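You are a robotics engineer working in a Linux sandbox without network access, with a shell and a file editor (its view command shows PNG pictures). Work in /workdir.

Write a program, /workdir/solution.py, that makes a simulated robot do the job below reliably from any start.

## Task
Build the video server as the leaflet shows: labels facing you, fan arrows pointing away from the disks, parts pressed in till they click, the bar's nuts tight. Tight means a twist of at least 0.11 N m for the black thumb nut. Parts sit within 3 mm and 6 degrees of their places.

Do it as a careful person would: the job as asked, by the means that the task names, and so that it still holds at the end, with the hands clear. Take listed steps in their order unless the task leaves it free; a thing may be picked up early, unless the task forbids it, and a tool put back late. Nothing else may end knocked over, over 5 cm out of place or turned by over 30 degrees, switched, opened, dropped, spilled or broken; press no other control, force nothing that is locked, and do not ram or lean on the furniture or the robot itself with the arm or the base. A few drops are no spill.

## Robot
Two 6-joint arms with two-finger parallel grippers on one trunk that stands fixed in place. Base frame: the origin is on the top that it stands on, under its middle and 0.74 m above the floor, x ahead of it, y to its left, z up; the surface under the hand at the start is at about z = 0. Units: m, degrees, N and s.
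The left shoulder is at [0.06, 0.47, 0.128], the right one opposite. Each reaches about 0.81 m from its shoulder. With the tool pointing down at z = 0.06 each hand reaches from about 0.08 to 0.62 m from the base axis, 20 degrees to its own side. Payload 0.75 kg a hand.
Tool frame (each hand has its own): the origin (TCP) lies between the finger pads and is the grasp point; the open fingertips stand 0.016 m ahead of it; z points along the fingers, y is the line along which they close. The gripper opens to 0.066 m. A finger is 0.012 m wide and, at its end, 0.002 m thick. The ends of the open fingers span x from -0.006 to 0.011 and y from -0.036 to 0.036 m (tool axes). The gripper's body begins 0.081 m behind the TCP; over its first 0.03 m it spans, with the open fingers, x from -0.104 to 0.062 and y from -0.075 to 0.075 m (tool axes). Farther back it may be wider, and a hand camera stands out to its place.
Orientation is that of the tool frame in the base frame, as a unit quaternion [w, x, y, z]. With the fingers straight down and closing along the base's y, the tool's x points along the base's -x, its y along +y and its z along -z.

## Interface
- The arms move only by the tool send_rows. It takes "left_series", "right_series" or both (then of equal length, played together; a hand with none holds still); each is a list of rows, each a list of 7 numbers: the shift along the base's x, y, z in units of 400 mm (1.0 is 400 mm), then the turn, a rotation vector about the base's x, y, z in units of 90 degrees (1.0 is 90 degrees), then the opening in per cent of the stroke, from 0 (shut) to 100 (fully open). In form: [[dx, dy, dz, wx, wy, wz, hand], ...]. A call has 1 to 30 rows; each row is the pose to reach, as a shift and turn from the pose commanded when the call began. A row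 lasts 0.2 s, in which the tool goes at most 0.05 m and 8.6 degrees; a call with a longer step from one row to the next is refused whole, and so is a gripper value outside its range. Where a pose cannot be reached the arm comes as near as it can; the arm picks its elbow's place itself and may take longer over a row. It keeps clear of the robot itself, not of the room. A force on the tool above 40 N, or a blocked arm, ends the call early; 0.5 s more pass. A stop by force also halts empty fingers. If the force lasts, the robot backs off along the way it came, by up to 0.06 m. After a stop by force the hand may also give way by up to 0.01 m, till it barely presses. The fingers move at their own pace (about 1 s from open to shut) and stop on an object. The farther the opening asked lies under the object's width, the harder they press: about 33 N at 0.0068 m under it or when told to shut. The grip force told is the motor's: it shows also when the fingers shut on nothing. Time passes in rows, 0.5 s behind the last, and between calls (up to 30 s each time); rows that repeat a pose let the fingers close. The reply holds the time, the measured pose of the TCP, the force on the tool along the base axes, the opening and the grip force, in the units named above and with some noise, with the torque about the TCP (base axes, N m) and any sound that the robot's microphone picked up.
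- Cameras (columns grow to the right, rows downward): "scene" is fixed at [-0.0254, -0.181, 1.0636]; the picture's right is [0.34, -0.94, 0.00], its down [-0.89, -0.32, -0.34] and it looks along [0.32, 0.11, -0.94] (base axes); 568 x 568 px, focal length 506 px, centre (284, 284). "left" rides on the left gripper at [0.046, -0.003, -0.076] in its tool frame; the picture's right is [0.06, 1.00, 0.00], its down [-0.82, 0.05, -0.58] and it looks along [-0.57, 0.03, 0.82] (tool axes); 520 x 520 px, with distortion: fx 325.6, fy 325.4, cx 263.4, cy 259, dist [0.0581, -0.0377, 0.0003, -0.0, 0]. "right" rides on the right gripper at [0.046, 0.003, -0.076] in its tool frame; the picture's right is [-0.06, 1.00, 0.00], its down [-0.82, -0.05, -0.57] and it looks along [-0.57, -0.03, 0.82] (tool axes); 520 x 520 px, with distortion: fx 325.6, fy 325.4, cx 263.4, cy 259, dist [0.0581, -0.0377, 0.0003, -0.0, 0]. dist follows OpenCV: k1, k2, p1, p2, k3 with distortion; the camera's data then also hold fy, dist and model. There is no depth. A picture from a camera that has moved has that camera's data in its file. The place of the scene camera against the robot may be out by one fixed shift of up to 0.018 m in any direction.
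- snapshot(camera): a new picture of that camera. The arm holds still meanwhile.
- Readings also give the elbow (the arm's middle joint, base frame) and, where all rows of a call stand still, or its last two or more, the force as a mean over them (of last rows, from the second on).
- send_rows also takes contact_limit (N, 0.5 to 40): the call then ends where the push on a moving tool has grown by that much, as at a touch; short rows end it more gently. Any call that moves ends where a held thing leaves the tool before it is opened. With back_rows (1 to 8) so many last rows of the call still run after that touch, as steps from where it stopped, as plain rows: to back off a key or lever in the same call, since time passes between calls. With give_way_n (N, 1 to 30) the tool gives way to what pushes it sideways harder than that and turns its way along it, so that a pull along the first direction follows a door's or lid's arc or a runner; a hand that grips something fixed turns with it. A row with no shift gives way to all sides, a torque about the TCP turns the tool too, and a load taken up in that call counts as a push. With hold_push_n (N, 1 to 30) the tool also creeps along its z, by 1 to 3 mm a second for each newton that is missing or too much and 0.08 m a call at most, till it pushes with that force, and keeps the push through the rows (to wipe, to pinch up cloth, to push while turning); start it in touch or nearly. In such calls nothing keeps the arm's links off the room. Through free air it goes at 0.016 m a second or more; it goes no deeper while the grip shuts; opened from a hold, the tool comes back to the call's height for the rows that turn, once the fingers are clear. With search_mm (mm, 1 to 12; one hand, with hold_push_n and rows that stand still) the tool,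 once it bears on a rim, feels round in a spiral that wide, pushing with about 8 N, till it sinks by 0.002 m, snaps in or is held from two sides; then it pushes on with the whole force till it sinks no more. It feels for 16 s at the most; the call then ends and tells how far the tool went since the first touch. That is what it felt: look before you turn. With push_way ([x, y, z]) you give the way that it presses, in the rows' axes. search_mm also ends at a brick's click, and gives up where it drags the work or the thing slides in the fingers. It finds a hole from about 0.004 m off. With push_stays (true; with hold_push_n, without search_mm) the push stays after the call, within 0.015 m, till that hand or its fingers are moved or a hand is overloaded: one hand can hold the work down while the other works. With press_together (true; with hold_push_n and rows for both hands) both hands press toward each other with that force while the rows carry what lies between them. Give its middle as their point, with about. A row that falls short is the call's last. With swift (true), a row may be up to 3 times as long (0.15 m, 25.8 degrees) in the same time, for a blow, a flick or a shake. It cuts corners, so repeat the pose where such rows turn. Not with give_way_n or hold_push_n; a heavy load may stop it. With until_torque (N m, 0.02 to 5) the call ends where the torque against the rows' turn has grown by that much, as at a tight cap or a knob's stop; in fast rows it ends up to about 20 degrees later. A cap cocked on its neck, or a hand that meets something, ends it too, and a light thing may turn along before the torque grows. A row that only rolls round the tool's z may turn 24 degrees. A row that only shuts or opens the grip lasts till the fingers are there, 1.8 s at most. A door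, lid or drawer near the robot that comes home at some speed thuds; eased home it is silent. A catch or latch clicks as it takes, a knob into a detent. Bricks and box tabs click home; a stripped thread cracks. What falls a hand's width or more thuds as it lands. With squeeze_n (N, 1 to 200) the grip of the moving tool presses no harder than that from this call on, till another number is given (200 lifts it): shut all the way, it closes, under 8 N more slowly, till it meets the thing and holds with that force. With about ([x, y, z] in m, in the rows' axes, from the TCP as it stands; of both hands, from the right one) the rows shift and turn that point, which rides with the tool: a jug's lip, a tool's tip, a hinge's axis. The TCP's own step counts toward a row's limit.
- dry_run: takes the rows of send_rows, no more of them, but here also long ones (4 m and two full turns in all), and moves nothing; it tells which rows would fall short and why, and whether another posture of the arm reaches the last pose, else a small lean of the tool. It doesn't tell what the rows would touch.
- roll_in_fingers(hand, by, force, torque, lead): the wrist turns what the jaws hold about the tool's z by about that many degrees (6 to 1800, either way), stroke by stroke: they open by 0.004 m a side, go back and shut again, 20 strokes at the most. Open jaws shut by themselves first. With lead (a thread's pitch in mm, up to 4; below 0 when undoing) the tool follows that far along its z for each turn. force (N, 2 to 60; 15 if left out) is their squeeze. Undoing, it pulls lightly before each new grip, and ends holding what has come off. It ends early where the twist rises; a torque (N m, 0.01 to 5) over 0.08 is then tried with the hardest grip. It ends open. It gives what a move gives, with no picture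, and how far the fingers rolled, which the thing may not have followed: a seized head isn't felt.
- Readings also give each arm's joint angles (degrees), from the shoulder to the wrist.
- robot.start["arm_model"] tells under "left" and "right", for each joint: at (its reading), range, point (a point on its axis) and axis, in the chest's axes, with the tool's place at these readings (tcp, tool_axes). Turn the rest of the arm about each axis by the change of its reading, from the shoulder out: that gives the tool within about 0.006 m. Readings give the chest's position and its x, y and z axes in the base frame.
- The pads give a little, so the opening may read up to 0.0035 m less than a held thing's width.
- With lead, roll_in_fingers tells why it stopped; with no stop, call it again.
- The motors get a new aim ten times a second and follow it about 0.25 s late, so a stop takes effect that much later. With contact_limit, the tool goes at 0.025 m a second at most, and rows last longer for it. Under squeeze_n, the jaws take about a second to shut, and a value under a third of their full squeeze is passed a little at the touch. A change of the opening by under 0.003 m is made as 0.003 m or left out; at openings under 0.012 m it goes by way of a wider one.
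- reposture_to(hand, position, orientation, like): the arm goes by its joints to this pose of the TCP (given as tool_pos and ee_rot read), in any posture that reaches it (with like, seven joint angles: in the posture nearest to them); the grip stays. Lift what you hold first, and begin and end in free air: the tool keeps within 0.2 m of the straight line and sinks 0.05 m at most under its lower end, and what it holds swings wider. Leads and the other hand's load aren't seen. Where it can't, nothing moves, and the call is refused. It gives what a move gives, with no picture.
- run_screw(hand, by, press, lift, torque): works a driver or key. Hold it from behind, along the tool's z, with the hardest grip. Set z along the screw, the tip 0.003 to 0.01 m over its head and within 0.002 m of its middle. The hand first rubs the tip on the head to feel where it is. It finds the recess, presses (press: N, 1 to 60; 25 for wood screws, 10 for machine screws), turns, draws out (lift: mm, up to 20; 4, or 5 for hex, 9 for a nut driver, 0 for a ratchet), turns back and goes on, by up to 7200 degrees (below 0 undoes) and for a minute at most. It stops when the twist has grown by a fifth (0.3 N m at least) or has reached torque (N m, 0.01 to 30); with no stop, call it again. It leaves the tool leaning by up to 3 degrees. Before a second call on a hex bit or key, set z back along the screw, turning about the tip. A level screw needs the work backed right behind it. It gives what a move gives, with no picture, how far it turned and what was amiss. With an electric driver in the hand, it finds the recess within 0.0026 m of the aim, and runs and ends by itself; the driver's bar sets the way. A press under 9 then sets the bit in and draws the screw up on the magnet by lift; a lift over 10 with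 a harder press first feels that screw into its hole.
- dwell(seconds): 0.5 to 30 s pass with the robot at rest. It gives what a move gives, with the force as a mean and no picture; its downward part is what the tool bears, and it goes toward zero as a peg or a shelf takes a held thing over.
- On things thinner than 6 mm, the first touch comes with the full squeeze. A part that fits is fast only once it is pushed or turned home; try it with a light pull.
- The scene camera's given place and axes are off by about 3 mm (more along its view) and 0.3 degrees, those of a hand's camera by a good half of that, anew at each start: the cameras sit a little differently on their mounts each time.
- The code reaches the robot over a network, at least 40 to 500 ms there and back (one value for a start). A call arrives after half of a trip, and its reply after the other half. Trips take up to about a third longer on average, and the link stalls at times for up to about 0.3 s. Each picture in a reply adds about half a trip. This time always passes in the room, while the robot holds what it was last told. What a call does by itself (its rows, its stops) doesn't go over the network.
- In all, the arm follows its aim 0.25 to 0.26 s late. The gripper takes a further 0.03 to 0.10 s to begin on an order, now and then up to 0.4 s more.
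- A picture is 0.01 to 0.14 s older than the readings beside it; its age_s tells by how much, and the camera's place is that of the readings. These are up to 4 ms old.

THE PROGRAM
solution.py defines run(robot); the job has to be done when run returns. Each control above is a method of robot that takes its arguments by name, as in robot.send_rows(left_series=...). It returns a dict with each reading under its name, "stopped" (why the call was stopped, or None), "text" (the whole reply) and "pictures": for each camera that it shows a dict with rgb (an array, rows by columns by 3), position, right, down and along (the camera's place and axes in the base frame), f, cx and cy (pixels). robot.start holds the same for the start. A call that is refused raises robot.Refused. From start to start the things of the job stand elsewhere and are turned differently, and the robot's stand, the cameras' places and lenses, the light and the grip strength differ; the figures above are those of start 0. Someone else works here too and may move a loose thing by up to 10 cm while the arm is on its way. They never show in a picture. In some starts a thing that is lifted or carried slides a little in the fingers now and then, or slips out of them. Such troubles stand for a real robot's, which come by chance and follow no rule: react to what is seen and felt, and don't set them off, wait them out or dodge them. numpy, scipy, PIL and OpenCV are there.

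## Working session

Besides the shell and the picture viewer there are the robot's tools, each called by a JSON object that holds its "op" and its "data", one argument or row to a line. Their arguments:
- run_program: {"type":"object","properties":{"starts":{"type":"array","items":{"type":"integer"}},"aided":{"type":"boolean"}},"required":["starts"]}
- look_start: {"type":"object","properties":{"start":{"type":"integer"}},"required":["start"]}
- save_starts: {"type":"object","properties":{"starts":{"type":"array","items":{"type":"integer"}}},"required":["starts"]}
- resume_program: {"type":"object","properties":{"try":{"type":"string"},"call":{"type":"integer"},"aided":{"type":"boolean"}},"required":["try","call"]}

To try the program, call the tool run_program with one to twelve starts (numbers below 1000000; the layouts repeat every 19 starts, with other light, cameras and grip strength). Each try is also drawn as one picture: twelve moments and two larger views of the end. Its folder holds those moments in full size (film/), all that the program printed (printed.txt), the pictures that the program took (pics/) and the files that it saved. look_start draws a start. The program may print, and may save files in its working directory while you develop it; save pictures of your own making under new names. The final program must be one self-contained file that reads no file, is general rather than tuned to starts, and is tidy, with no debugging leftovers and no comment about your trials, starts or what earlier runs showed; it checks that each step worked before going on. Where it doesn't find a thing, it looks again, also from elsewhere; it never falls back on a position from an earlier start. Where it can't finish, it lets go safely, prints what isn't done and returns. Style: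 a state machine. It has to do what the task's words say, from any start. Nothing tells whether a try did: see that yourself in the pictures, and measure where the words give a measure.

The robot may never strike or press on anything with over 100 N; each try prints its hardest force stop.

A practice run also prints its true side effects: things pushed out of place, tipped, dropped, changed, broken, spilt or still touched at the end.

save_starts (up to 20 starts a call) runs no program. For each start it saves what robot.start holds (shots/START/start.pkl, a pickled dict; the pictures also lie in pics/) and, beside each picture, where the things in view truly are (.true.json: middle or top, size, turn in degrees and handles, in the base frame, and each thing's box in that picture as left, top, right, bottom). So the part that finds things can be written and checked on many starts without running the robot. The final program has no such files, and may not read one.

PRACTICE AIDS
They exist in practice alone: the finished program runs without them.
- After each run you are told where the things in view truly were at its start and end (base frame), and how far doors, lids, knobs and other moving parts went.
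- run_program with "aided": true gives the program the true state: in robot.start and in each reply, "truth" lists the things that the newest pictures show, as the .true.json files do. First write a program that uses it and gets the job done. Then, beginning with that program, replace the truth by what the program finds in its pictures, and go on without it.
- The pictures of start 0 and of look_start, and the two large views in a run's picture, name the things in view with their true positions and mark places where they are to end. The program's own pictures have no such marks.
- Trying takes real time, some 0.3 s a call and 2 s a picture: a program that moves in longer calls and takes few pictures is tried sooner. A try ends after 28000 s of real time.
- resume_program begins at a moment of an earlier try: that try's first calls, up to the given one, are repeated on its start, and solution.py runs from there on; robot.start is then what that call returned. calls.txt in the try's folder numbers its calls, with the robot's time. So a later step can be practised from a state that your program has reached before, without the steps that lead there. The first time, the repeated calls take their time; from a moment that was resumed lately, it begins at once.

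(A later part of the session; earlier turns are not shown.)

```bash
cd /workdir; grep -v "^   grip\|in hand\|inhand" runs/010_start1/out.txt | cut -c1-190 | head -120
```

```text
right fingers 0.6440115807730675 [ 0.53 -0.25 -0.67  0.13  0.1  -0.06]
left fingers 0.5926692139157024 [ 1.72 -0.2  -1.64  0.12  0.07 -0.06]
sink kit 0.76 568 [ 2.34 -0.9  -0.32 -0.04  0.11 -0.02] part 0.39 681 [ 0.13 -0.24  0.01  0.04 -0.12 -0.05] [ 130.13 -205.24   22.01]
  down     t=38.6 [-0.64  0.19  0.68  0.21 -0.25  0.25] F [0.4 1.2 4.8] w 52.0 g 0 []
  shut     t=39.6 [-0.73 -0.81 -0.59 -0.04 -0.17  0.41] F [-1.5 -0.5  3.7] w 39.0 g 29 []
  lift     t=42.4 [-1.48 -0.58 -3.58 -0.29  0.37 -0.1 ] F [ 0.6  0.3 -8.5] w 39.0 g 29 []
  over     t=47.9 [ 0.18  0.29 -0.15 -0.25 -0.05  0.28] F [0.6 1.6 5.5] w 39.0 g 29 []
  aim      t=49.6 [ 0.19 -0.14  0.11 -0.    0.11  0.05] F [0.7 2.9 3.7] w 39.0 g 29 []
  search   t=67.5 [ 0.43  0.15 -2.49  0.99 -0.14  0.75] F [-2.2  5.  11.8] w 39.0 g 29 ['the right tool went since the first touch: [-0.0002, 0.0002, -0.001]']
  sync     t=68.4 [ 0.43  0.15 -2.39  0.99 -0.14  0.75] F [2.2 4.2 0.3] w 39.0 g 29 []
  open     t=69.8 [ 0.44  0.5  -2.35  1.   -0.06  0.74] F [2.2 3.9 0.5] w 52.0 g 0 []
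  seated part 0.44 698 [ 0.11  0.36 -1.07  0.14  0.37  0.68]
mem0 kit 0.82 592 [ 0.08  0.27  0.81  0.06 -0.05 -0.04] part 0.52 346 [-0.11 -0.29 -0.02 -0.    0.01  0.1 ] [ -55.11 -305.29   22.98]
  down     t=79.7 [ 0.44 -0.73  0.29  0.01 -0.04  0.28] F [1.8 1.9 5.1] w 11.7 g 0 []
  shut     t=80.7 [-0.08 -0.92 -0.41  0.09  0.04  0.04] F [0.9 1.7 7.4] w 0.2 g 29 []
  lift     t=83.5 [-0.31 -1.21 -0.88 -0.01  0.03  0.02] F [ 0.2  1.2 -7.9] w 0.2 g 29 []
  over     t=88.9 [ 0.66 -1.43  0.85 -0.02 -0.07  0.2 ] F [1.5 1.9 4.2] w 0.2 g 29 []
  aim      t=91.7 [ 0.58 -0.27  0.71  0.   -0.05  0.21] F [1.5 1.4 4.9] w 0.2 g 29 []
  search   t=97.5 [-0.9  -0.02  5.    0.77 -0.42  0.04] F [-1.9 -2.1 -1.8] w 0.2 g 29 ['the right tool went since the first touch: [-0.0015, -0.0005, -0.0102]', 'gain, or is held from two si
  sync     t=98.4 [-0.9  -0.02  5.    0.77 -0.42  0.04] F [ 0.8  1.2 -1.4] w 0.2 g 29 []
  open     t=99.8 [-0.78  0.18  5.14  0.76 -0.4   0.02] F [ 1.   1.9 -0.8] w 12.2 g 0 []
  seated part 0.79 244 [ 0.01  0.14  1.86  1.29 -0.47  0.27]
mem1 kit 0.85 596 [-0.13  0.19  0.33 -0.03 -0.05 -0.02] part 0.52 352 [ 0.   -0.28 -0.02  0.03 -0.02  0.11] [ -13.   -305.28   22.98]
  down     t=110.0 [ 0.27 -0.88 -0.15  0.09  0.15  0.2 ] F [1.5 1.3 5.3] w 12.1 g 0 []
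  shut     t=111.1 [ 0.18 -0.97 -0.56  0.1  -0.02  0.04] F [4.1 1.2 8.2] w 2.5 g 29 []
  lift     t=113.9 [-0.8  -0.58 -0.65 -0.26  0.1  -0.14] F [-0.4  0.3 -8.5] w 2.5 g 28 []
  over     t=119.1 [-0.75 -0.15  0.19 -0.02 -0.26  0.28] F [0.9 2.1 5. ] w 2.5 g 29 []
  aim      t=120.8 [ 0.23 -0.41  0.19 -0.16 -0.2   0.24] F [1.9 2.5 4.5] w 2.5 g 29 []
  search   t=132.3 [-0.65 -0.03  0.35  0.69 -0.64 -0.16] F [-4.9 -6.4 -5. ] w 2.5 g 29 ['the right tool went since the first touch: [-0.0009, -0.0001, -0.0098]', 'heard: snap', 'gain, or is 
  sync     t=133.1 [-0.65 -0.03  0.35  0.69 -0.64 -0.16] F [-5.5 -6.  -6.5] w 2.5 g 29 []
  open     t=134.5 [-0.42  0.04  0.44  0.66 -0.71 -0.  ] F [2.4 3.2 1. ] w 12.5 g 0 []
  seated part 0.79 238 [-0.24 -0.3  -0.24  1.88 -0.87  0.23]
card kit 0.83 583 [-0.12  0.06  0.29 -0.06 -0.    0.01] part 0.35 345 [-0.03 -0.48  0.07 -0.18  0.01 -0.08] [  31.97 -310.48   34.07]
  down     t=145.3 [ 0.55 -0.98 -0.23  0.07  0.08 -0.23] F [2.1 0.  5. ] w 14.2 g 0 []
  shut     t=146.3 [ 0.37 -0.99 -0.42 -0.1  -0.09 -0.24] F [ 0.4 -0.4  4. ] w 0.2 g 28 []
  lift     t=149.2 [-0.4  -0.57 -0.88 -0.16  0.04  0.1 ] F [ 0.3 -0.4 -8.1] w 0.2 g 29 []
  over     t=154.7 [-0.15 -0.01 -0.11 -0.2  -0.02 -0.01] F [1.3 2.2 4.3] w 0.2 g 28 []
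  aim      t=156.3 [ 0.58 -0.14  0.93 -0.17 -0.04 -0.14] F [0.6 0.9 5.1] w 0.2 g 28 []
  search   t=159.6 [ 0.76 -0.28  5.39  0.01 -0.01  0.08] F [-3.8 -4.9 -0.3] w 0.2 g 28 ['the right tool went since the first touch: [-0.0001, -0.0001, -0.0053]', 'gain, or is held from two s
  sync     t=160.4 [ 0.67 -0.28  5.5  -0.15 -0.02  0.08] F [-2.7 -2.8 -1. ] w 0.2 g 28 []
  open     t=161.8 [ 0.75 -0.1   5.15 -0.17 -0.    0.06] F [-1.3 -1.4 -1.6] w 14.2 g 0 []
  seated part 0.68 302 [ 0.69  0.11  5.89  0.06 -0.12  0.04]
fan-55 kit 0.74 558 [ 0.39  0.19  0.19 -0.09  0.02  0.05] part 0.72 264 [ 0.42 -0.33 -0.63 -0.57  0.11  0.41] [ -54.58 -205.33   37.37]
  down     t=173.3 [ 0.31 -0.37  0.04 -0.14  0.01  0.32] F [1. 0. 4.] w 34.8 g 0 []
  shut     t=174.3 [ 0.29 -0.27 -0.28 -0.03  0.01  0.33] F [1.4 2.7 6.8] w 24.2 g 29 []
  lift     t=177.2 [ 0.14 -0.15 -0.38 -0.29  0.16  0.3 ] F [-0.2  0.1 -8.1] w 24.2 g 29 []
  over     t=182.5 [ 0.19  0.11  0.94  0.   -0.   -0.14] F [1.8 2.2 5.6] w 24.1 g 29 []
  aim      t=184.1 [ 0.5   0.46  0.64 -0.01 -0.   -0.13] F [1.3 2.5 4.4] w 24.1 g 29 []
  search   t=189.8 [ 0.58 -0.29 -0.2   0.36 -0.54  0.07] F [3.2 5.4 3.2] w 24.0 g 29 ['the right tool went since the first touch: [-0.0003, -0.0006, -0.0143]', 'gain, or is held from two sid
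  push15   t=191.4 [ 0.94 -0.17 -0.67  1.06 -0.86  0.09] F [ 0.  -0.9 17.3] w 24.0 g 29 []
  push20   t=193.1 [ 0.34 -0.27 -1.5   1.3  -0.96  0.1 ] F [-1.2 -2.6 22.5] w 24.0 g 29 ['heard: snap']
  sync     t=194.0 [ 0.34 -0.36 -1.29  1.3  -1.08  0.1 ] F [-2.8 -6.3 -3.9] w 24.0 g 29 []
  open     t=195.4 [ 0.1  -0.35 -1.07  1.18 -0.93  0.16] F [-3.  -5.1 -3.1] w 35.0 g 0 []
  seated part 0.85 220 [-1.28 -0.85 -0.84 -1.73  3.12 -0.02]
fan35 kit 0.77 305 [ 0.11  0.21 -0.   -0.04  0.03 -0.02] part 0.75 262 [ 0.62 -0.62 -0.96 -0.55  0.    0.3 ] [  35.62 -205.62   37.04]
  down     t=205.2 [ 0.64 -0.21  0.28 -0.1   0.03  0.06] F [ 1.6 -0.1  6. ] w 35.0 g 0 []
  shut     t=206.4 [ 0.44 -0.01  0.08 -0.1   0.03  0.06] F [1.4 1.6 5.8] w 24.1 g 29 []
  lift     t=209.4 [-0.66 -0.89 -1.4  -0.29  0.3   0.2 ] F [ 1.3  1.4 -7.9] w 24.1 g 28 []
  over     t=214.8 [ 0.16 -1.29 -5.66 -0.64  0.22 -0.18] F [4.8 6.6 3.6] w 24.1 g 28 []
  aim      t=216.4 [-0.28  0.24 -1.13 -0.28  0.22  0.  ] F [14.5 20.6  0.6] w 24.1 g 29 []
  search   t=227.2 [-0.38 -1.73 -1.95  3.49 -2.39  0.02] F [1.7 4.2 1.4] w 24.1 g 29 ['the right tool went since the first touch: [-0.0008, -0.0008, -0.0014]', 'heard: snap', 'gain, or is he
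  sync     t=228.0 [-0.38 -1.73 -1.85  3.49 -2.39  0.02] F [6.6 8.3 1.8] w 24.1 g 29 []
  open     t=229.5 [-0.8  -1.28 -1.89  3.48 -2.4  -0.09] F [4.3 5.8 0.7] w 35.1 g 0 []
  seated part 0.85 201 [-0.42 -0.53 -1.24 -0.99  1.67  0.03]
red kit 0.73 622 [-1.58  0.87  0.17  0.84 -0.34 -0.05] part 0.50 132 [-0.24 -0.01 -0.    0.04 -0.16 -0.05] [ -5.24 304.99  46.3 ]
  down     t=244.5 [ 0.36 -0.99  0.46  0.12  0.11 -0.08] F [ 1.5 -1.6  5.2] w 23.4 g 0 []
  shut     t=245.5 [ 0.36 -0.99  0.26  0.12  0.11 -0.08] F [ 2.4 -1.4  6.9] w 14.5 g 29 []
  lift     t=248.4 [-0.    0.05 -1.58  0.45  0.03 -0.03] F [ 1.2 -1.1 -9.9] w 14.5 g 28 []
  over     t=254.1 [ 0.71 -0.54  0.93  0.06 -0.11 -0.02] F [ 1.3 -0.8  3.5] w 14.5 g 29 []
  aim      t=255.8 [ 0.32 -0.44  0.72  0.18  0.14 -0.07] F [  6.7 -13.4   0.1] w 14.5 g 29 []
  search   t=273.7 [-0.62  0.31 -0.3  -2.88 -1.21  0.05] F [-0.5  3.1 -3.1] w 14.5 g 29 ['the left tool went since the first touch: [-0.0006, 0.0, -0.0016]', 'heard: snap', 'gain, or is held
  sync     t=274.5 [-0.62  0.31 -0.3  -2.88 -1.21  0.05] F [ 4.1 -7.6  0.1] w 14.5 g 29 []
  open     t=276.7 [-0.31  0.52 -0.2  -2.89 -1.12  0.08] F [-1.4  2.6 -1.8] w 22.6 g 0 []
  seated part 0.95 133 [-0.03  0.99  1.69  0.23 -0.25  0.08]
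yellow kit 0.67 502 [ 0.06 -0.54 -0.32 -0.05  0.13  0.01] part 0.48 137 [-0.11 -0.34  0.09  0.13 -0.07  0.03] [ 84.89 304.66  46.39]
  down     t=287.0 [-0.58  1.21 -0.04 -0.11 -0.15  0.15] F [ 3.  -0.5  4.3] w 23.1 g 0 []
  shut     t=288.1 [-0.68  1.31 -0.24 -0.11 -0.15  0.15] F [ 2.4 -0.9  6.4] w 14.5 g 29 []
  lift     t=291.1 [-1.27  0.99 -1.97  0.28  0.35  0.05] F [ 0.8 -0.3 -9.6] w 14.5 g 29 []
  over     t=298.5 [ 0.07  0.66 -0.05 -0.23 -0.01  0.01] F [ 1.4 -0.9  4. ] w 14.5 g 29 []
  aim      t=301.4 [-0.23  0.25 -0.28  0.1   0.   -0.12] F [-3.1  3.8 -1.2] w 14.5 g 29 []
  search   t=309.3 [ 0.03 -1.17  0.29 -0.68 -0.84  0.04] F [-1.5  3.3 -0.5] w 14.5 g 29 ['the left tool went since the first touch: [-0.0002, 0.0005, -0.0302]', 'gain, or is held from two si
  push15   t=310.9 [ 0.15 -1.07  0.09 -1.25 -1.25 -0.03] F [ 1.4 -0.2 16.6] w 14.6 g 28 []
  push20   t=312.5 [ 0.37 -1.06 -0.02 -1.49 -1.49 -0.1 ] F [-2.   1.4 21.2] w 14.6 g 29 []
  push25   t=314.2 [ 0.48 -1.16 -0.11 -1.73 -1.58 -0.1 ] F [-2.9  5.1 27.1] w 14.6 g 29 []
  push30   t=315.8 [-0.02 -0.97 -1.01 -1.81 -1.66 -0.09] F [-5.2  7.9 31.5] w 14.6 g 29 ['heard: snap']
  sync     t=316.7 [-0.12 -0.97 -0.91 -1.89 -1.58 -0.09] F [ 4.3 -5.   0.1] w 14.6 g 30 []
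  open     t=318.9 [-0.52 -0.62 -0.81 -1.87 -1.55  0.05] F [-1.1  2.4 -0.5] w 22.6 g 0 []
  seated part 0.94 189 [-0.18  1.    1.74  0.51  0.12 -0.03]
bar kit 0.81 204 [-0.09  0.09  0.04 -0.13 -0.06  0.03] part 0.97 181 [ 0.06  0.38 -0.03 -0.02 -0.08 -0.  ] [ 10.06 205.38  19.97]
  down     t=331.2 [-0.38  0.91  0.28  0.17  0.17  0.11] F [ 1.8 -2.   5.1] w 28.1 g 0 []
  shut     t=332.3 [-0.48  0.82  0.08  0.18  0.06  0.  ] F [ 1.6 -2.   7. ] w 17.0 g 29 []
  lift     t=335.2 [-0.9   1.09 -1.08  0.3   0.04 -0.22] F [ 1.9 -1.6 -7.5] w 17.0 g 29 []
  over     t=340.4 [-0.48 -0.22 -0.09 -0.21 -0.09 -0.16] F [ 0.7 -1.4  3.9] w 17.0 g 28 []
  aim      t=342.1 [-0.46 -0.24  0.94 -0.03 -0.13  0.17] F [ 0.8 -2.1  4.9] w 17.0 g 29 []
  search   t=360.3 [ 1.38 -0.09 -2.04 -0.73 -0.26 -0.67] F [ 1.7 -4.7 16.3] w 17.0 g 29 ['the left tool went since the first touch: [0.0016, 0.0001, -0.0015]']
  sync     t=361.2 [ 1.38 -0.09 -1.94 -0.73 -0.26 -0.67] F [ 3.8 -5.4  1.4] w 17.0 g 29 []
  open     t=363.0 [ 1.32  0.35 -1.91 -0.59 -0.26 -0.63] F [-3.1  4.5 -2. ] w 28.1 g 0 []
  seated part 0.74 165 [ 0.27 -0.14 -0.25  0.02 -0.41 -0.53]
nut160 kit 0.56 52 [-0.33  0.1  -0.21 -0.    0.06 -0.01] part 0.90 58 [ 0.82  0.02  0.18  0.01 -0.01  0.21] [160.82 304.02  14.18]
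  down     t=373.3 [ 0.53  0.43  0.13  0.02 -0.13  0.01] F [ 2.8 -0.2  7.4] w 30.0 g 0 []
  shut     t=374.5 [ 2.13  2.94  0.03  0.07 -0.38  0.23] F [ 5.1 -1.7  6.5] w 18.1 g 30 []
  lift     t=377.7 [-1.06 -0.93 -1.31  0.04  0.35 -0.1 ] F [ 1.3 -0.2 -6.7] w 18.1 g 29 []
  over     t=383.1 [-0.03  0.55  0.68 -0.09 -0.19  0.02] F [ 0.6 -2.8  5.3] w 18.1 g 29 []
  aim      t=384.7 [ 0.14  0.23  0.98 -0.21 -0.15  0.01] F [ 0.7 -1.7  5.5] w 18.1 g 29 []
  touch    t=385.9 [-0.16  0.62  3.88 -0.21 -0.15  0.04] F [ 1.2 -2.3  4.3] w 18.1 g 29 []
  roll     t=455.5 [   0.01   -1.53    2.61    1.58    0.93 -178.63] F [ 1.6 -3.6  2.3] w 65.7 g 0 ['fingers rolled: 360.0', 'strokes: 4']
['fingers rolled: 360.0', 'strokes: 4']
  roll     t=537.1 [  0.19  -0.6    0.31  -2.74  -2.26 172.39] F [1.4 0.1 1.7] w 66.0 g 0 ['fingers rolled: 147.0', 'strokes: 4']
['fingers rolled: 147.0', 'strokes: 4']
  roll     t=624.4 [   1.04   -0.83   -1.23    3.34    2.57 -159.82] F [ 0.9 -1.6  5.6] w 18.3 g 29 ['fingers rolled: 125.0', 'strokes: 5', 'stopped: the arm has no room for the strokes']
['fingers rolled: 125.0', 'strokes: 5', 'stopped: the arm has no room for the strokes']
  roll     t=706.6 [   1.32   -0.06   -8.2     4.28    3.87 -163.56] F [ 3.5 -4.8  1.7] w 65.6 g 0 ['fingers rolled: 103.0', 'strokes: 4', 'stopped: the twist at the wrist rose to the torque
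['fingers rolled: 103.0', 'strokes: 4', 'stopped: the twist at the wrist rose to the torque asked for']
  seated part 0.96 60 [ 1.15 -0.47  5.48  0.12  0.57 -0.37]
nut-86 kit 0.91 181 [-0.24  0.23  0.85 -0.07 -0.05 -0.02] part 0.97 58 [-0.54  0.4   0.13 -0.03 -0.07  0.12] [-86.54 347.4   14.13]
  down     t=720.8 [-0.48 -0.18 -0.67  0.17  0.33 -0.04] F [-0.9  0.7  3.7] w 29.6 g 0 []
  shut     t=721.8 [-0.48 -0.18 -0.77  0.17  0.33 -0.04] F [0.1 0.2 3.9] w 18.1 g 29 []
  lift     t=724.5 [-0.84  0.05  0.83 -0.13 -0.04 -0.62] F [-1.2 -1.  -7. ] w 18.1 g 29 []
  over     t=730.8 [-0.24 -0.18  0.33  0.12 -0.01 -0.16] F [ 18.6 -21.4   2.9] w 18.1 g 29 []
  aim      t=732.4 [-0.23 -0.39  1.71  0.09 -0.16 -0.19] F [ 18.2 -20.6   3.3] w 18.1 g 29 []
```

```bash
cd /workdir; grep -h "fingers" runs/0{07,09,10,11}_start*/out.txt runs/0{07,09}_start*/printed.txt 2>/dev/null | grep -v rolled | cut -c1-110; cat dev/fingerfit.py | head -50
```

```text
fingers 0.645728877368852 [ 0.4  -0.47 -0.66  0.12  0.26 -0.21] [-18.83  15.22  -0.13  -0.04  -0.19   0.01   0
fingers 0.6225168495636185 [ 1.58 -0.09 -1.84  0.17  0.17 -0.03] [-19.53  14.19  -1.46   0.22   0.1    0.59   
fingers 0.6231242233381863 [ 0.83 -0.77 -4.07  0.03  0.21 -0.09] [-18.11  13.69   0.36  -0.09  -0.3   -0.52   
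fingers 0.6051437626530347 [-0.17 -1.03 -0.77  0.09  0.11  0.03] [-15.36  15.41  -0.66   0.17   0.27   1.03   
fingers 0.587210154574774 [-4.63 -0.05  0.33  0.26  0.07  0.06] [-15.46 -35.33   1.    -0.1   -0.05  -0.42   0
fingers 0.6617411797625473 [ 1.66  0.62 -0.16  0.09  0.29 -0.16] [-16.   -34.27  -0.21   0.29  -0.28   0.5    
fingers 0.6270786507131898 [-0.86 -0.68  0.45 -0.1   0.12  0.14] [ 11.88 -33.51  -0.27  -0.17   0.29   0.59  -
fingers 0.6408219581368565 [-1.44  0.47  0.84 -0.02  0.34  0.  ] [ 24.82 -32.86   0.69   0.06   0.02   0.07  -
fingers 0.6349627468401281 [ 0.26  2.54 -2.37 -0.16  0.24  0.15] [-13.32  13.78   1.34   0.08   0.18  -1.41   
fingers 0.6193925040894447 [-0.71 -1.44  0.17  0.15  0.13 -0.14] [-15.17  13.69  -1.92   0.36  -0.43   0.45   
fingers 0.6385972611373852 [-1.55 -0.16  0.41 -0.17  0.17 -0.04] [-20.5  -35.53  -0.06  -0.17   0.11  -0.44   
fingers 0.6768023416465593 [-1.19 -0.06  0.23  0.03  0.37  0.05] [ -8.66 -32.48   0.38   0.12  -0.23   0.7   -
right fingers 0.6440115807730675 [ 0.53 -0.25 -0.67  0.13  0.1  -0.06]
left fingers 0.5926692139157024 [ 1.72 -0.2  -1.64  0.12  0.07 -0.06]
right fingers 0.5988795778270142 [ 0.65 -0.5  -1.94 -0.04  0.1   0.08]
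left fingers 0.6359777041511113 [-4.32 -0.99  3.06  0.16  0.04 -0.12]
left fingers 0.5696151018303652 [ 1.73 -0.06 -1.77  0.13  0.06  0.04]
left fingers 0.6430675648469433 [-4.36 -1.03  2.94  0.14  0.06 -0.14]
left fingers 0.6672241449993522 [ 0.76 -0.66 -1.44  0.15  0.07 -0.07]
fingers 0.6339022652656755 [-0.5   0.96  0.09 -0.02  0.14 -0.03] [21.13 14.01 -1.29 -0.15 -0.01  0.98 -0.32 -0
fingers 0.6356722792257922 [-0.93 -1.67  0.34 -0.07  0.14  0.02] [14.79 15.94 -0.29  0.47  0.25 -0.79 -0.14 -0
fingers 0.6302100878613656 [ 0.51 -0.76 -1.99 -0.09  0.23 -0.07] [-18.76  16.02   0.55  -0.04  -0.21  -0.43   
fingers 0.6515184168300518 [-4.58 -1.03  2.59  0.14  0.19 -0.15] [-30.84  13.27  -0.06   0.31   0.17   0.25   
fingers 0.6499693419522364 [-1.86 -0.06 -1.73 -0.22  0.14 -0.11] [-21.73 -35.83  -0.06  -0.19   0.09  -0.43   
fingers 0.6185819422043126 [ 1.11 -0.63 -0.91  0.13  0.22 -0.04] [-33.23 -36.96  -0.74   0.14   0.74   0.55   
fingers 0.6082032365389871 [-2.58 -0.44  0.08 -0.01  0.08 -0.05] [-23.3  -35.73   0.01  -0.15  -0.26  -0.53   
fingers 0.6753986036729471 [-0.48  0.31  0.15 -0.12  0.26 -0.05] [-25.43 -33.66   0.51   0.13   0.08   0.15   
fingers 0.6166383048454351 [-0.46  2.01 -3.63 -0.33  0.12  0.08] [ -7.58 -43.42   1.37   0.     0.08  -1.94  -
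fingers 0.6938560253795079 [ 0.87 -1.5   2.63 -0.04  0.17 -0.27] [-23.49 -35.26  -0.35   0.3   -0.27  -0.21   
fingers 0.6179494692918489 [-1.37  1.65 -1.31  0.07  0.09 -0.11] [-14.75  62.4    0.78   0.08   0.2   -1.02   
fingers 0.6645103090315488 [ 0.52 -0.45 -1.72  0.23  0.23 -0.01] [-24.1   64.52  -0.07   0.46   0.21  -0.33   
import pickle
exec(open('/workdir/dev/cal4.py').read().split("if __name__")[0])
from scipy.optimize import least_squares
G=[g for g in pickle.load(open('/workdir/dev/grip.pkl','rb')) if g['side']=='right']
M={}
for s in range(19):
    r=pickle.load(open(f'/workdir/shots/{s}/start.pkl','rb'))
    for side in ('left','right'):
        M[str(s),side]=inv(rpose(r,side))@cpose(r['pictures'][side]); G.append(dict(k=str(s),side=side,width=r[side+'_width']*1e3,p=r['pictures'][side]))
keys=list(M); steps=np.zeros((len(keys),6))
def fingers(p,w):
    secs=[(p[0],p[1],p[2],p[3],p[4]),(-20,p[5],p[6],p[7],p[8])]
    return [np.vstack([[(a,s*(w/2+c),z),(b,s*(w/2+c),z),(b,s*(w/2+d),z),(a,s*(w/2+d),z)] for z,a,b,c,d in secs]) for s in (-1,1)]
p0=np.array([16,-1.7,8.5,0,0.5,-15,19.5,2.9,18.]); p=p0.copy()
EDG=[(2,6,16),(0,1,8),(0,4,16)]
def pts(g,p,st):
    v=View(g['p'],nudged(M[g['k'],g['side']],st)); uv=[];n=[]
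    for P in fingers(p,g['width']):
        for i,j,m in EDG:
            Q=P[i]+(P[j]-P[i])*np.linspace(.12,.88,m)[:,None]; u=v.project(Q); d=unit(v.project(Q+(P[j]-P[i])*.01)-u); nn=d[:,::-1]*[1,-1]
            uv.append(u); n.append(nn*np.sign(((u-v.project(P.mean(0)))*nn).sum(1))[:,None])
    return np.vstack(uv),np.vstack(n)
for g in G: g['im']=View(g['p'],None).smoothed(.7).max(2); g['i']=keys.index((g['k'],g['side']))
rng=np.random.default_rng(0); W=1/np.array([1.5,1.5,1.5,.2,.2,.2])
for g in G[10:]:
    uv,n=pts(g,p,np.zeros(6)); J=np.stack([pts(g,p,e)[0]-uv for e in np.eye(6)],-1); c=rng.normal(size=(4000,6))/W*1.2
    U=uv+np.einsum('nij,cj->cni',J,c); sc=np.clip(sample(g['im'],U+n*1.5)-sample(g['im'],U-n*1.5),0,25).mean(1); steps[g['i']]=c[sc.argmax()]
for it,reach in enumerate((5,3,2,2)):
    for g in G:
        uv,n=pts(g,p,steps[g['i']]); o=np.arange(-reach-1,reach+1.1,.125); pr=sample(g['im'],uv[:,None]+n[:,None]*o[:,None]); d=pr[:,8:]-pr[:,:-8]; k=d.argmax(1)
        w=np.clip(d-d.max(1,keepdims=True)*.7,0,None)+1e-9; off=(w*o[4:-4]).sum(1)/w.sum(1)
        g['ok']=(d.max(1)>6)&(k>0)&(k<d.shape[1]-1)&(g['width']>5); g['uv']=uv+n*off[:,None]; g['n']=n
    def res(x):
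        st=x[9:].reshape(-1,6); out=[(x[:9]-p0)*[5,.3,.3,.3,30,.1,.1,.1,30],(st*W).ravel()*.5]
        for g in G: out.append(((pts(g,x[:9],st[g['i']])[0]-g['uv'])*g['n']).sum(1)[g['ok']])
        return np.concatenate(out)
    x=np.r_[p,steps.ravel()]
    for _ in range(2):
        r0=res(x); J=np.zeros((len(r0),len(x))); own=np.concatenate([np.full(9,-1),np.repeat(np.arange(len(keys)),6)]+[np.full(g['ok'].sum(),g['i']) for g in G])
        for j in range(9): e=np.zeros(len(x)); e[j]=.01; J[:,j]=(res(x+e)-r0)/.01
        for j in range(6):
            e=np.zeros(len(x)); e[9+j::6]=.01; d=(res(x+e)-r0)/.01; m=np.flatnonzero(own>=0); J[m,9+6*own[m]+j]=d[m]
        w=1/(1+(r0/.5)**2); w[:9+steps.size]=1; x=x-np.linalg.solve(J.T*w@J,J.T*w@r0)
    p=x[:9]; steps=x[9:].reshape(-1,6); print(p,np.median(np.abs(res(x)[9+steps.size:])),steps.mean(0),steps.std(0))
for k in ('1','12'):
    for s in ('left','right'): print(k,s,steps[keys.index((k,s))])
print(np.array([M[k][:3,3] for k in keys[1::2]]).std(0),np.array([M[k][:3,3]+steps[keys.index(k)][:3] for k in keys[1::2]]).std(0),np.array([M[k][:3,3]+steps[keys.index(k)][:3] for k in keys[1::2]]).mean(0))
```

```bash
cd /workdir; grep -h "inhand\|fingers 0" runs/010_start1/out.txt runs/010_start12/out.txt | cut -c1-200 | sed -e 's/kit.*part/part/' | head -70
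```

```text
right fingers 0.6440115807730675 [ 0.53 -0.25 -0.67  0.13  0.1  -0.06]
left fingers 0.5926692139157024 [ 1.72 -0.2  -1.64  0.12  0.07 -0.06]
  inhand lift part 0.42 678 [ 0.74 -0.8  -1.62 -1.34 -0.07  0.29] sd [0.11 0.04 0.17 0.23 0.25 0.1 ]
  inhand over part 0.40 698 [ 0.12 -0.85 -1.54 -1.3   0.81  0.59] sd [0.11 0.05 0.17 0.22 0.28 0.1 ]
  inhand in part 0.42 698 [ 0.16  0.79 -2.72  1.93  1.34  0.09] sd [0.1  0.04 0.15 0.24 0.24 0.1 ]
  inhand lift part 0.81 174 [-0.43 -0.11  2.42  0.62 -1.2  -0.17] sd [0.38 0.11 1.24 0.24 0.97 0.2 ]
  inhand over part 0.76 152 [ 0.05 -0.26  1.47 -0.1  -0.8  -0.07] sd [0.42 0.1  1.36 0.24 0.79 0.14]
  inhand in part 0.73 133 [ 0.61 -0.02 -0.37  0.56 -0.87 -0.3 ] sd [0.34 0.1  0.87 0.36 1.28 0.17]
  inhand lift part 0.80 199 [-0.32 -0.2   2.64  0.69 -0.85 -0.09] sd [0.21 0.05 0.67 0.21 0.82 0.1 ]
  inhand over part 0.78 180 [ 0.33 -0.14  0.7   0.46 -2.81 -0.32] sd [0.16 0.05 0.57 0.23 0.61 0.09]
  inhand in part 0.70 150 [ 1.61 -0.08 -0.65  1.05 -0.37 -0.04] sd [0.2  0.06 0.83 0.34 1.07 0.11]
  inhand lift part 0.45 216 [-2.   -0.01  0.25  0.69  0.68  0.37] sd [0.21 0.06 0.39 0.16 0.49 0.1 ]
  inhand over part 0.68 186 [-0.29 -0.04 -0.19  0.61 -0.73  0.22] sd [0.1  0.04 0.32 0.16 0.28 0.07]
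  inhand in part 0.73 187 [ 0.13  0.   -1.7   0.08 -0.1   0.16] sd [0.08 0.04 0.28 0.17 0.2  0.07]
  inhand lift part 0.80 225 [-0.92 -0.73  1.18 -1.55  0.74  0.06] sd [0.08 0.06 0.16 0.15 0.12 0.15]
  inhand over part 0.66 218 [-1.   -0.48  1.03 -2.33 -1.67  0.41] sd [0.09 0.05 0.18 0.15 0.17 0.14]
  inhand in part 0.78 176 [-0.98  0.09  0.38  0.61  1.74  0.05] sd [0.07 0.04 0.13 0.46 0.25 0.11]
  inhand lift part 0.83 236 [-0.6  -0.52  0.5  -0.96  0.62 -0.13] sd [0.07 0.05 0.12 0.15 0.11 0.14]
  inhand over part 0.70 205 [ 0.24 -0.42 -0.93  0.06  2.   -0.12] sd [0.08 0.05 0.14 0.21 0.14 0.15]
  inhand in part 0.79 177 [-0.98  0.36 -0.01  1.64  2.55 -0.07] sd [0.07 0.04 0.13 0.38 0.22 0.12]
  inhand lift part 0.81 107 [-0.17  0.18  0.02  0.19 -0.16 -0.09] sd [0.4  0.09 0.39 1.59 0.37 0.06]
  inhand over part 0.90 107 [ 0.22  0.14 -0.74 -0.16  0.55 -0.13] sd [0.43 0.1  0.33 1.92 0.38 0.06]
  inhand in part 1.00 105 [ 0.01  0.24 -0.94  0.26  3.03 -0.05] sd [0.38 0.08 0.31 1.54 0.31 0.09]
  inhand lift part 0.74 107 [ 0.38 -0.22 -0.57 -0.54 -0.09  0.1 ] sd [0.42 0.06 0.39 1.48 0.35 0.07]
  inhand over part 0.99 106 [ 1.07 -0.24 -1.39 -0.57  0.29  0.03] sd [0.36 0.05 0.27 1.45 0.29 0.05]
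  inhand in part 0.99 109 [ 0.74  0.31 -1.56  0.8   2.14 -0.03] sd [0.38 0.05 0.29 1.45 0.29 0.07]
  inhand lift part 0.68 156 [-0.44  0.2   2.15 -0.56 -1.48  0.12] sd [1.28 0.36 0.4  1.82 0.45 0.07]
  inhand over part 0.60 154 [-0.12  0.06  0.07 -0.24 -0.26 -0.06] sd [1.64 0.65 0.42 3.29 0.59 0.07]
  inhand in part 0.59 132 [ 0.97  0.   -1.54 -0.26 -0.17 -0.1 ] sd [1.67 0.94 0.44 4.72 0.56 0.06]
  inhand lift part 0.69 37 [ 0.23  0.44 -1.84  0.86 -1.61  0.02] sd [ 0.44  0.37  0.6   1.85  1.12 31.62]
  inhand over part 0.71 37 [ 0.36 -0.03 -1.84 -0.27 -1.94 -0.01] sd [ 0.4   0.34  0.58  1.74  0.98 31.62]
  inhand touch part 0.87 37 [ 0.61 -0.   -2.01 -0.34 -2.69 -0.01] sd [ 0.37  0.32  0.57  1.72  0.9  31.61]
  inhand lift part 0.62 38 [ 0.77 -0.24 -0.46 -0.48 -3.   -0.02] sd [ 0.49  0.29  0.66  2.57  1.17 31.55]
  inhand over part 0.89 37 [ 0.11  0.08 -0.24  0.3  -1.09 -0.  ] sd [ 0.38  0.26  0.58  1.59  0.96 31.62]
  inhand touch part 0.85 37 [ 0.43  0.07 -0.3   0.37 -1.86  0.01] sd [ 0.36  0.28  0.57  1.87  0.9  31.61]
right fingers 0.5988795778270142 [ 0.65 -0.5  -1.94 -0.04  0.1   0.08]
left fingers 0.6359777041511113 [-4.32 -0.99  3.06  0.16  0.04 -0.12]
  inhand lift part 0.39 676 [ 0.1  -0.78 -1.69 -1.53  0.37  0.18] sd [0.11 0.04 0.16 0.25 0.26 0.11]
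  inhand over part 0.34 698 [-0.06 -1.22 -0.37 -2.29 -0.59  0.33] sd [0.1  0.05 0.18 0.25 0.24 0.11]
  inhand in part 0.36 685 [-0.33 -1.59  0.43 -3.09  0.53  0.44] sd [0.1  0.05 0.17 0.24 0.25 0.1 ]
  inhand lift part 0.61 216 [-3.09  0.25  4.37  1.02 -1.06 -0.42] sd [0.47 0.07 0.74 0.26 1.29 0.11]
  inhand over part 0.44 155 [-0.09  0.42  0.68  0.17  0.66 -0.21] sd [0.8  0.1  2.53 0.3  1.43 0.1 ]
  inhand in part 0.67 174 [ 0.34 -0.4  -4.1   0.31  2.98  0.41] sd [0.35 0.08 0.83 0.28 1.41 0.13]
  inhand lift part 0.86 191 [-1.05 -0.08  3.52  1.04 -2.41 -0.13] sd [0.31 0.04 0.76 0.21 1.2  0.08]
  inhand over part 0.65 167 [ 0.48 -0.11  1.68 -0.54 -2.32 -0.32] sd [0.21 0.04 0.55 0.23 0.66 0.09]
  inhand in part 0.70 165 [-0.67 -0.23  3.25 -0.27  4.56 -0.55] sd [0.35 0.05 1.01 0.27 1.55 0.1 ]
  inhand lift part 0.44 220 [-0.14  0.    0.7   0.68 -3.67 -0.12] sd [0.18 0.07 0.63 0.14 0.54 0.11]
  inhand over part 0.64 200 [-0.25 -0.01 -0.9   0.48  0.51  0.06] sd [0.14 0.04 0.39 0.16 0.51 0.06]
  inhand in part 0.70 182 [ 0.06 -0.04 -1.19  0.14 -0.71  0.04] sd [0.09 0.04 0.33 0.2  0.36 0.06]
  inhand lift part 0.68 196 [ 0.11 -0.05 -0.74  0.31  0.49 -0.01] sd [0.05 0.05 0.14 1.43 0.21 0.06]
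  inhand over part 0.76 196 [ 0.14 -0.   -0.97 -0.36  0.45 -0.02] sd [0.05 0.04 0.13 0.95 0.18 0.06]
  inhand in part 0.79 196 [ 0.16  0.01 -0.98 -0.51  0.45 -0.05] sd [0.05 0.04 0.13 0.88 0.17 0.06]
  inhand lift part 0.76 111 [ 0.65  0.11 -0.48 -0.   -0.13 -0.09] sd [0.15 0.08 0.26 1.66 0.38 0.06]
  inhand over part 0.90 109 [ 1.    0.08 -1.31 -0.32  0.8  -0.14] sd [0.44 0.08 0.34 1.83 0.37 0.07]
  inhand in part 0.96 109 [ 0.87  0.15 -1.3  -0.39  1.71 -0.08] sd [0.42 0.08 0.33 1.7  0.34 0.07]
  inhand lift part 0.70 110 [ 0.76 -0.16 -1.29 -0.34 -0.33  0.05] sd [0.15 0.05 0.25 1.58 0.37 0.06]
  inhand over part 0.99 108 [ 1.23 -0.18 -2.06 -0.39  0.19  0.05] sd [0.39 0.04 0.29 1.55 0.31 0.05]
  inhand in part 1.00 109 [ 0.59  0.34 -2.14  0.57  2.94  0.13] sd [0.41 0.04 0.3  1.55 0.31 0.1 ]
  inhand lift part 0.68 157 [ 0.04  0.19  1.44 -0.24 -1.47  0.3 ] sd [1.36 0.39 0.43 1.93 0.48 0.07]
  inhand over part 0.62 156 [-0.26  0.03 -0.5  -0.45 -0.08  0.1 ] sd [1.73 0.57 0.43 2.81 0.61 0.06]
  inhand in part 0.60 136 [ 1.1   0.04 -2.52 -0.04  0.42  0.03] sd [1.81 1.34 0.46 6.54 0.59 0.07]
  inhand lift part 0.87 37 [ 1.02  0.06 -1.45  0.4  -2.73 -0.02] sd [ 0.42  1.54  0.63  1.87  0.95 31.58]
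  inhand over part 0.96 37 [ 0.86  0.05 -1.36  0.34 -2.1  -0.02] sd [ 0.43  1.54  0.66  1.76  0.99 31.58]
  inhand touch part 0.97 37 [ 0.73 -0.15 -1.28 -0.07 -1.98  0.06] sd [ 0.42  1.54  0.63  1.73  0.96 31.58]
  inhand lift part 0.88 39 [ 0.93 -0.13 -0.85 -0.36 -1.63 -0.02] sd [ 0.43  0.48  0.65  1.47  0.98 31.62]
  inhand over part 0.76 39 [ 0.47  0.46 -0.33  0.91 -1.03  0.05] sd [ 0.45  0.5   0.69  1.56  1.01 31.62]
  inhand touch part 0.87 39 [ 0.53  0.06 -0.73 -0.16 -0.19  0.01] sd [ 0.44  0.49  0.66  1.54  1.02 31.62]
```

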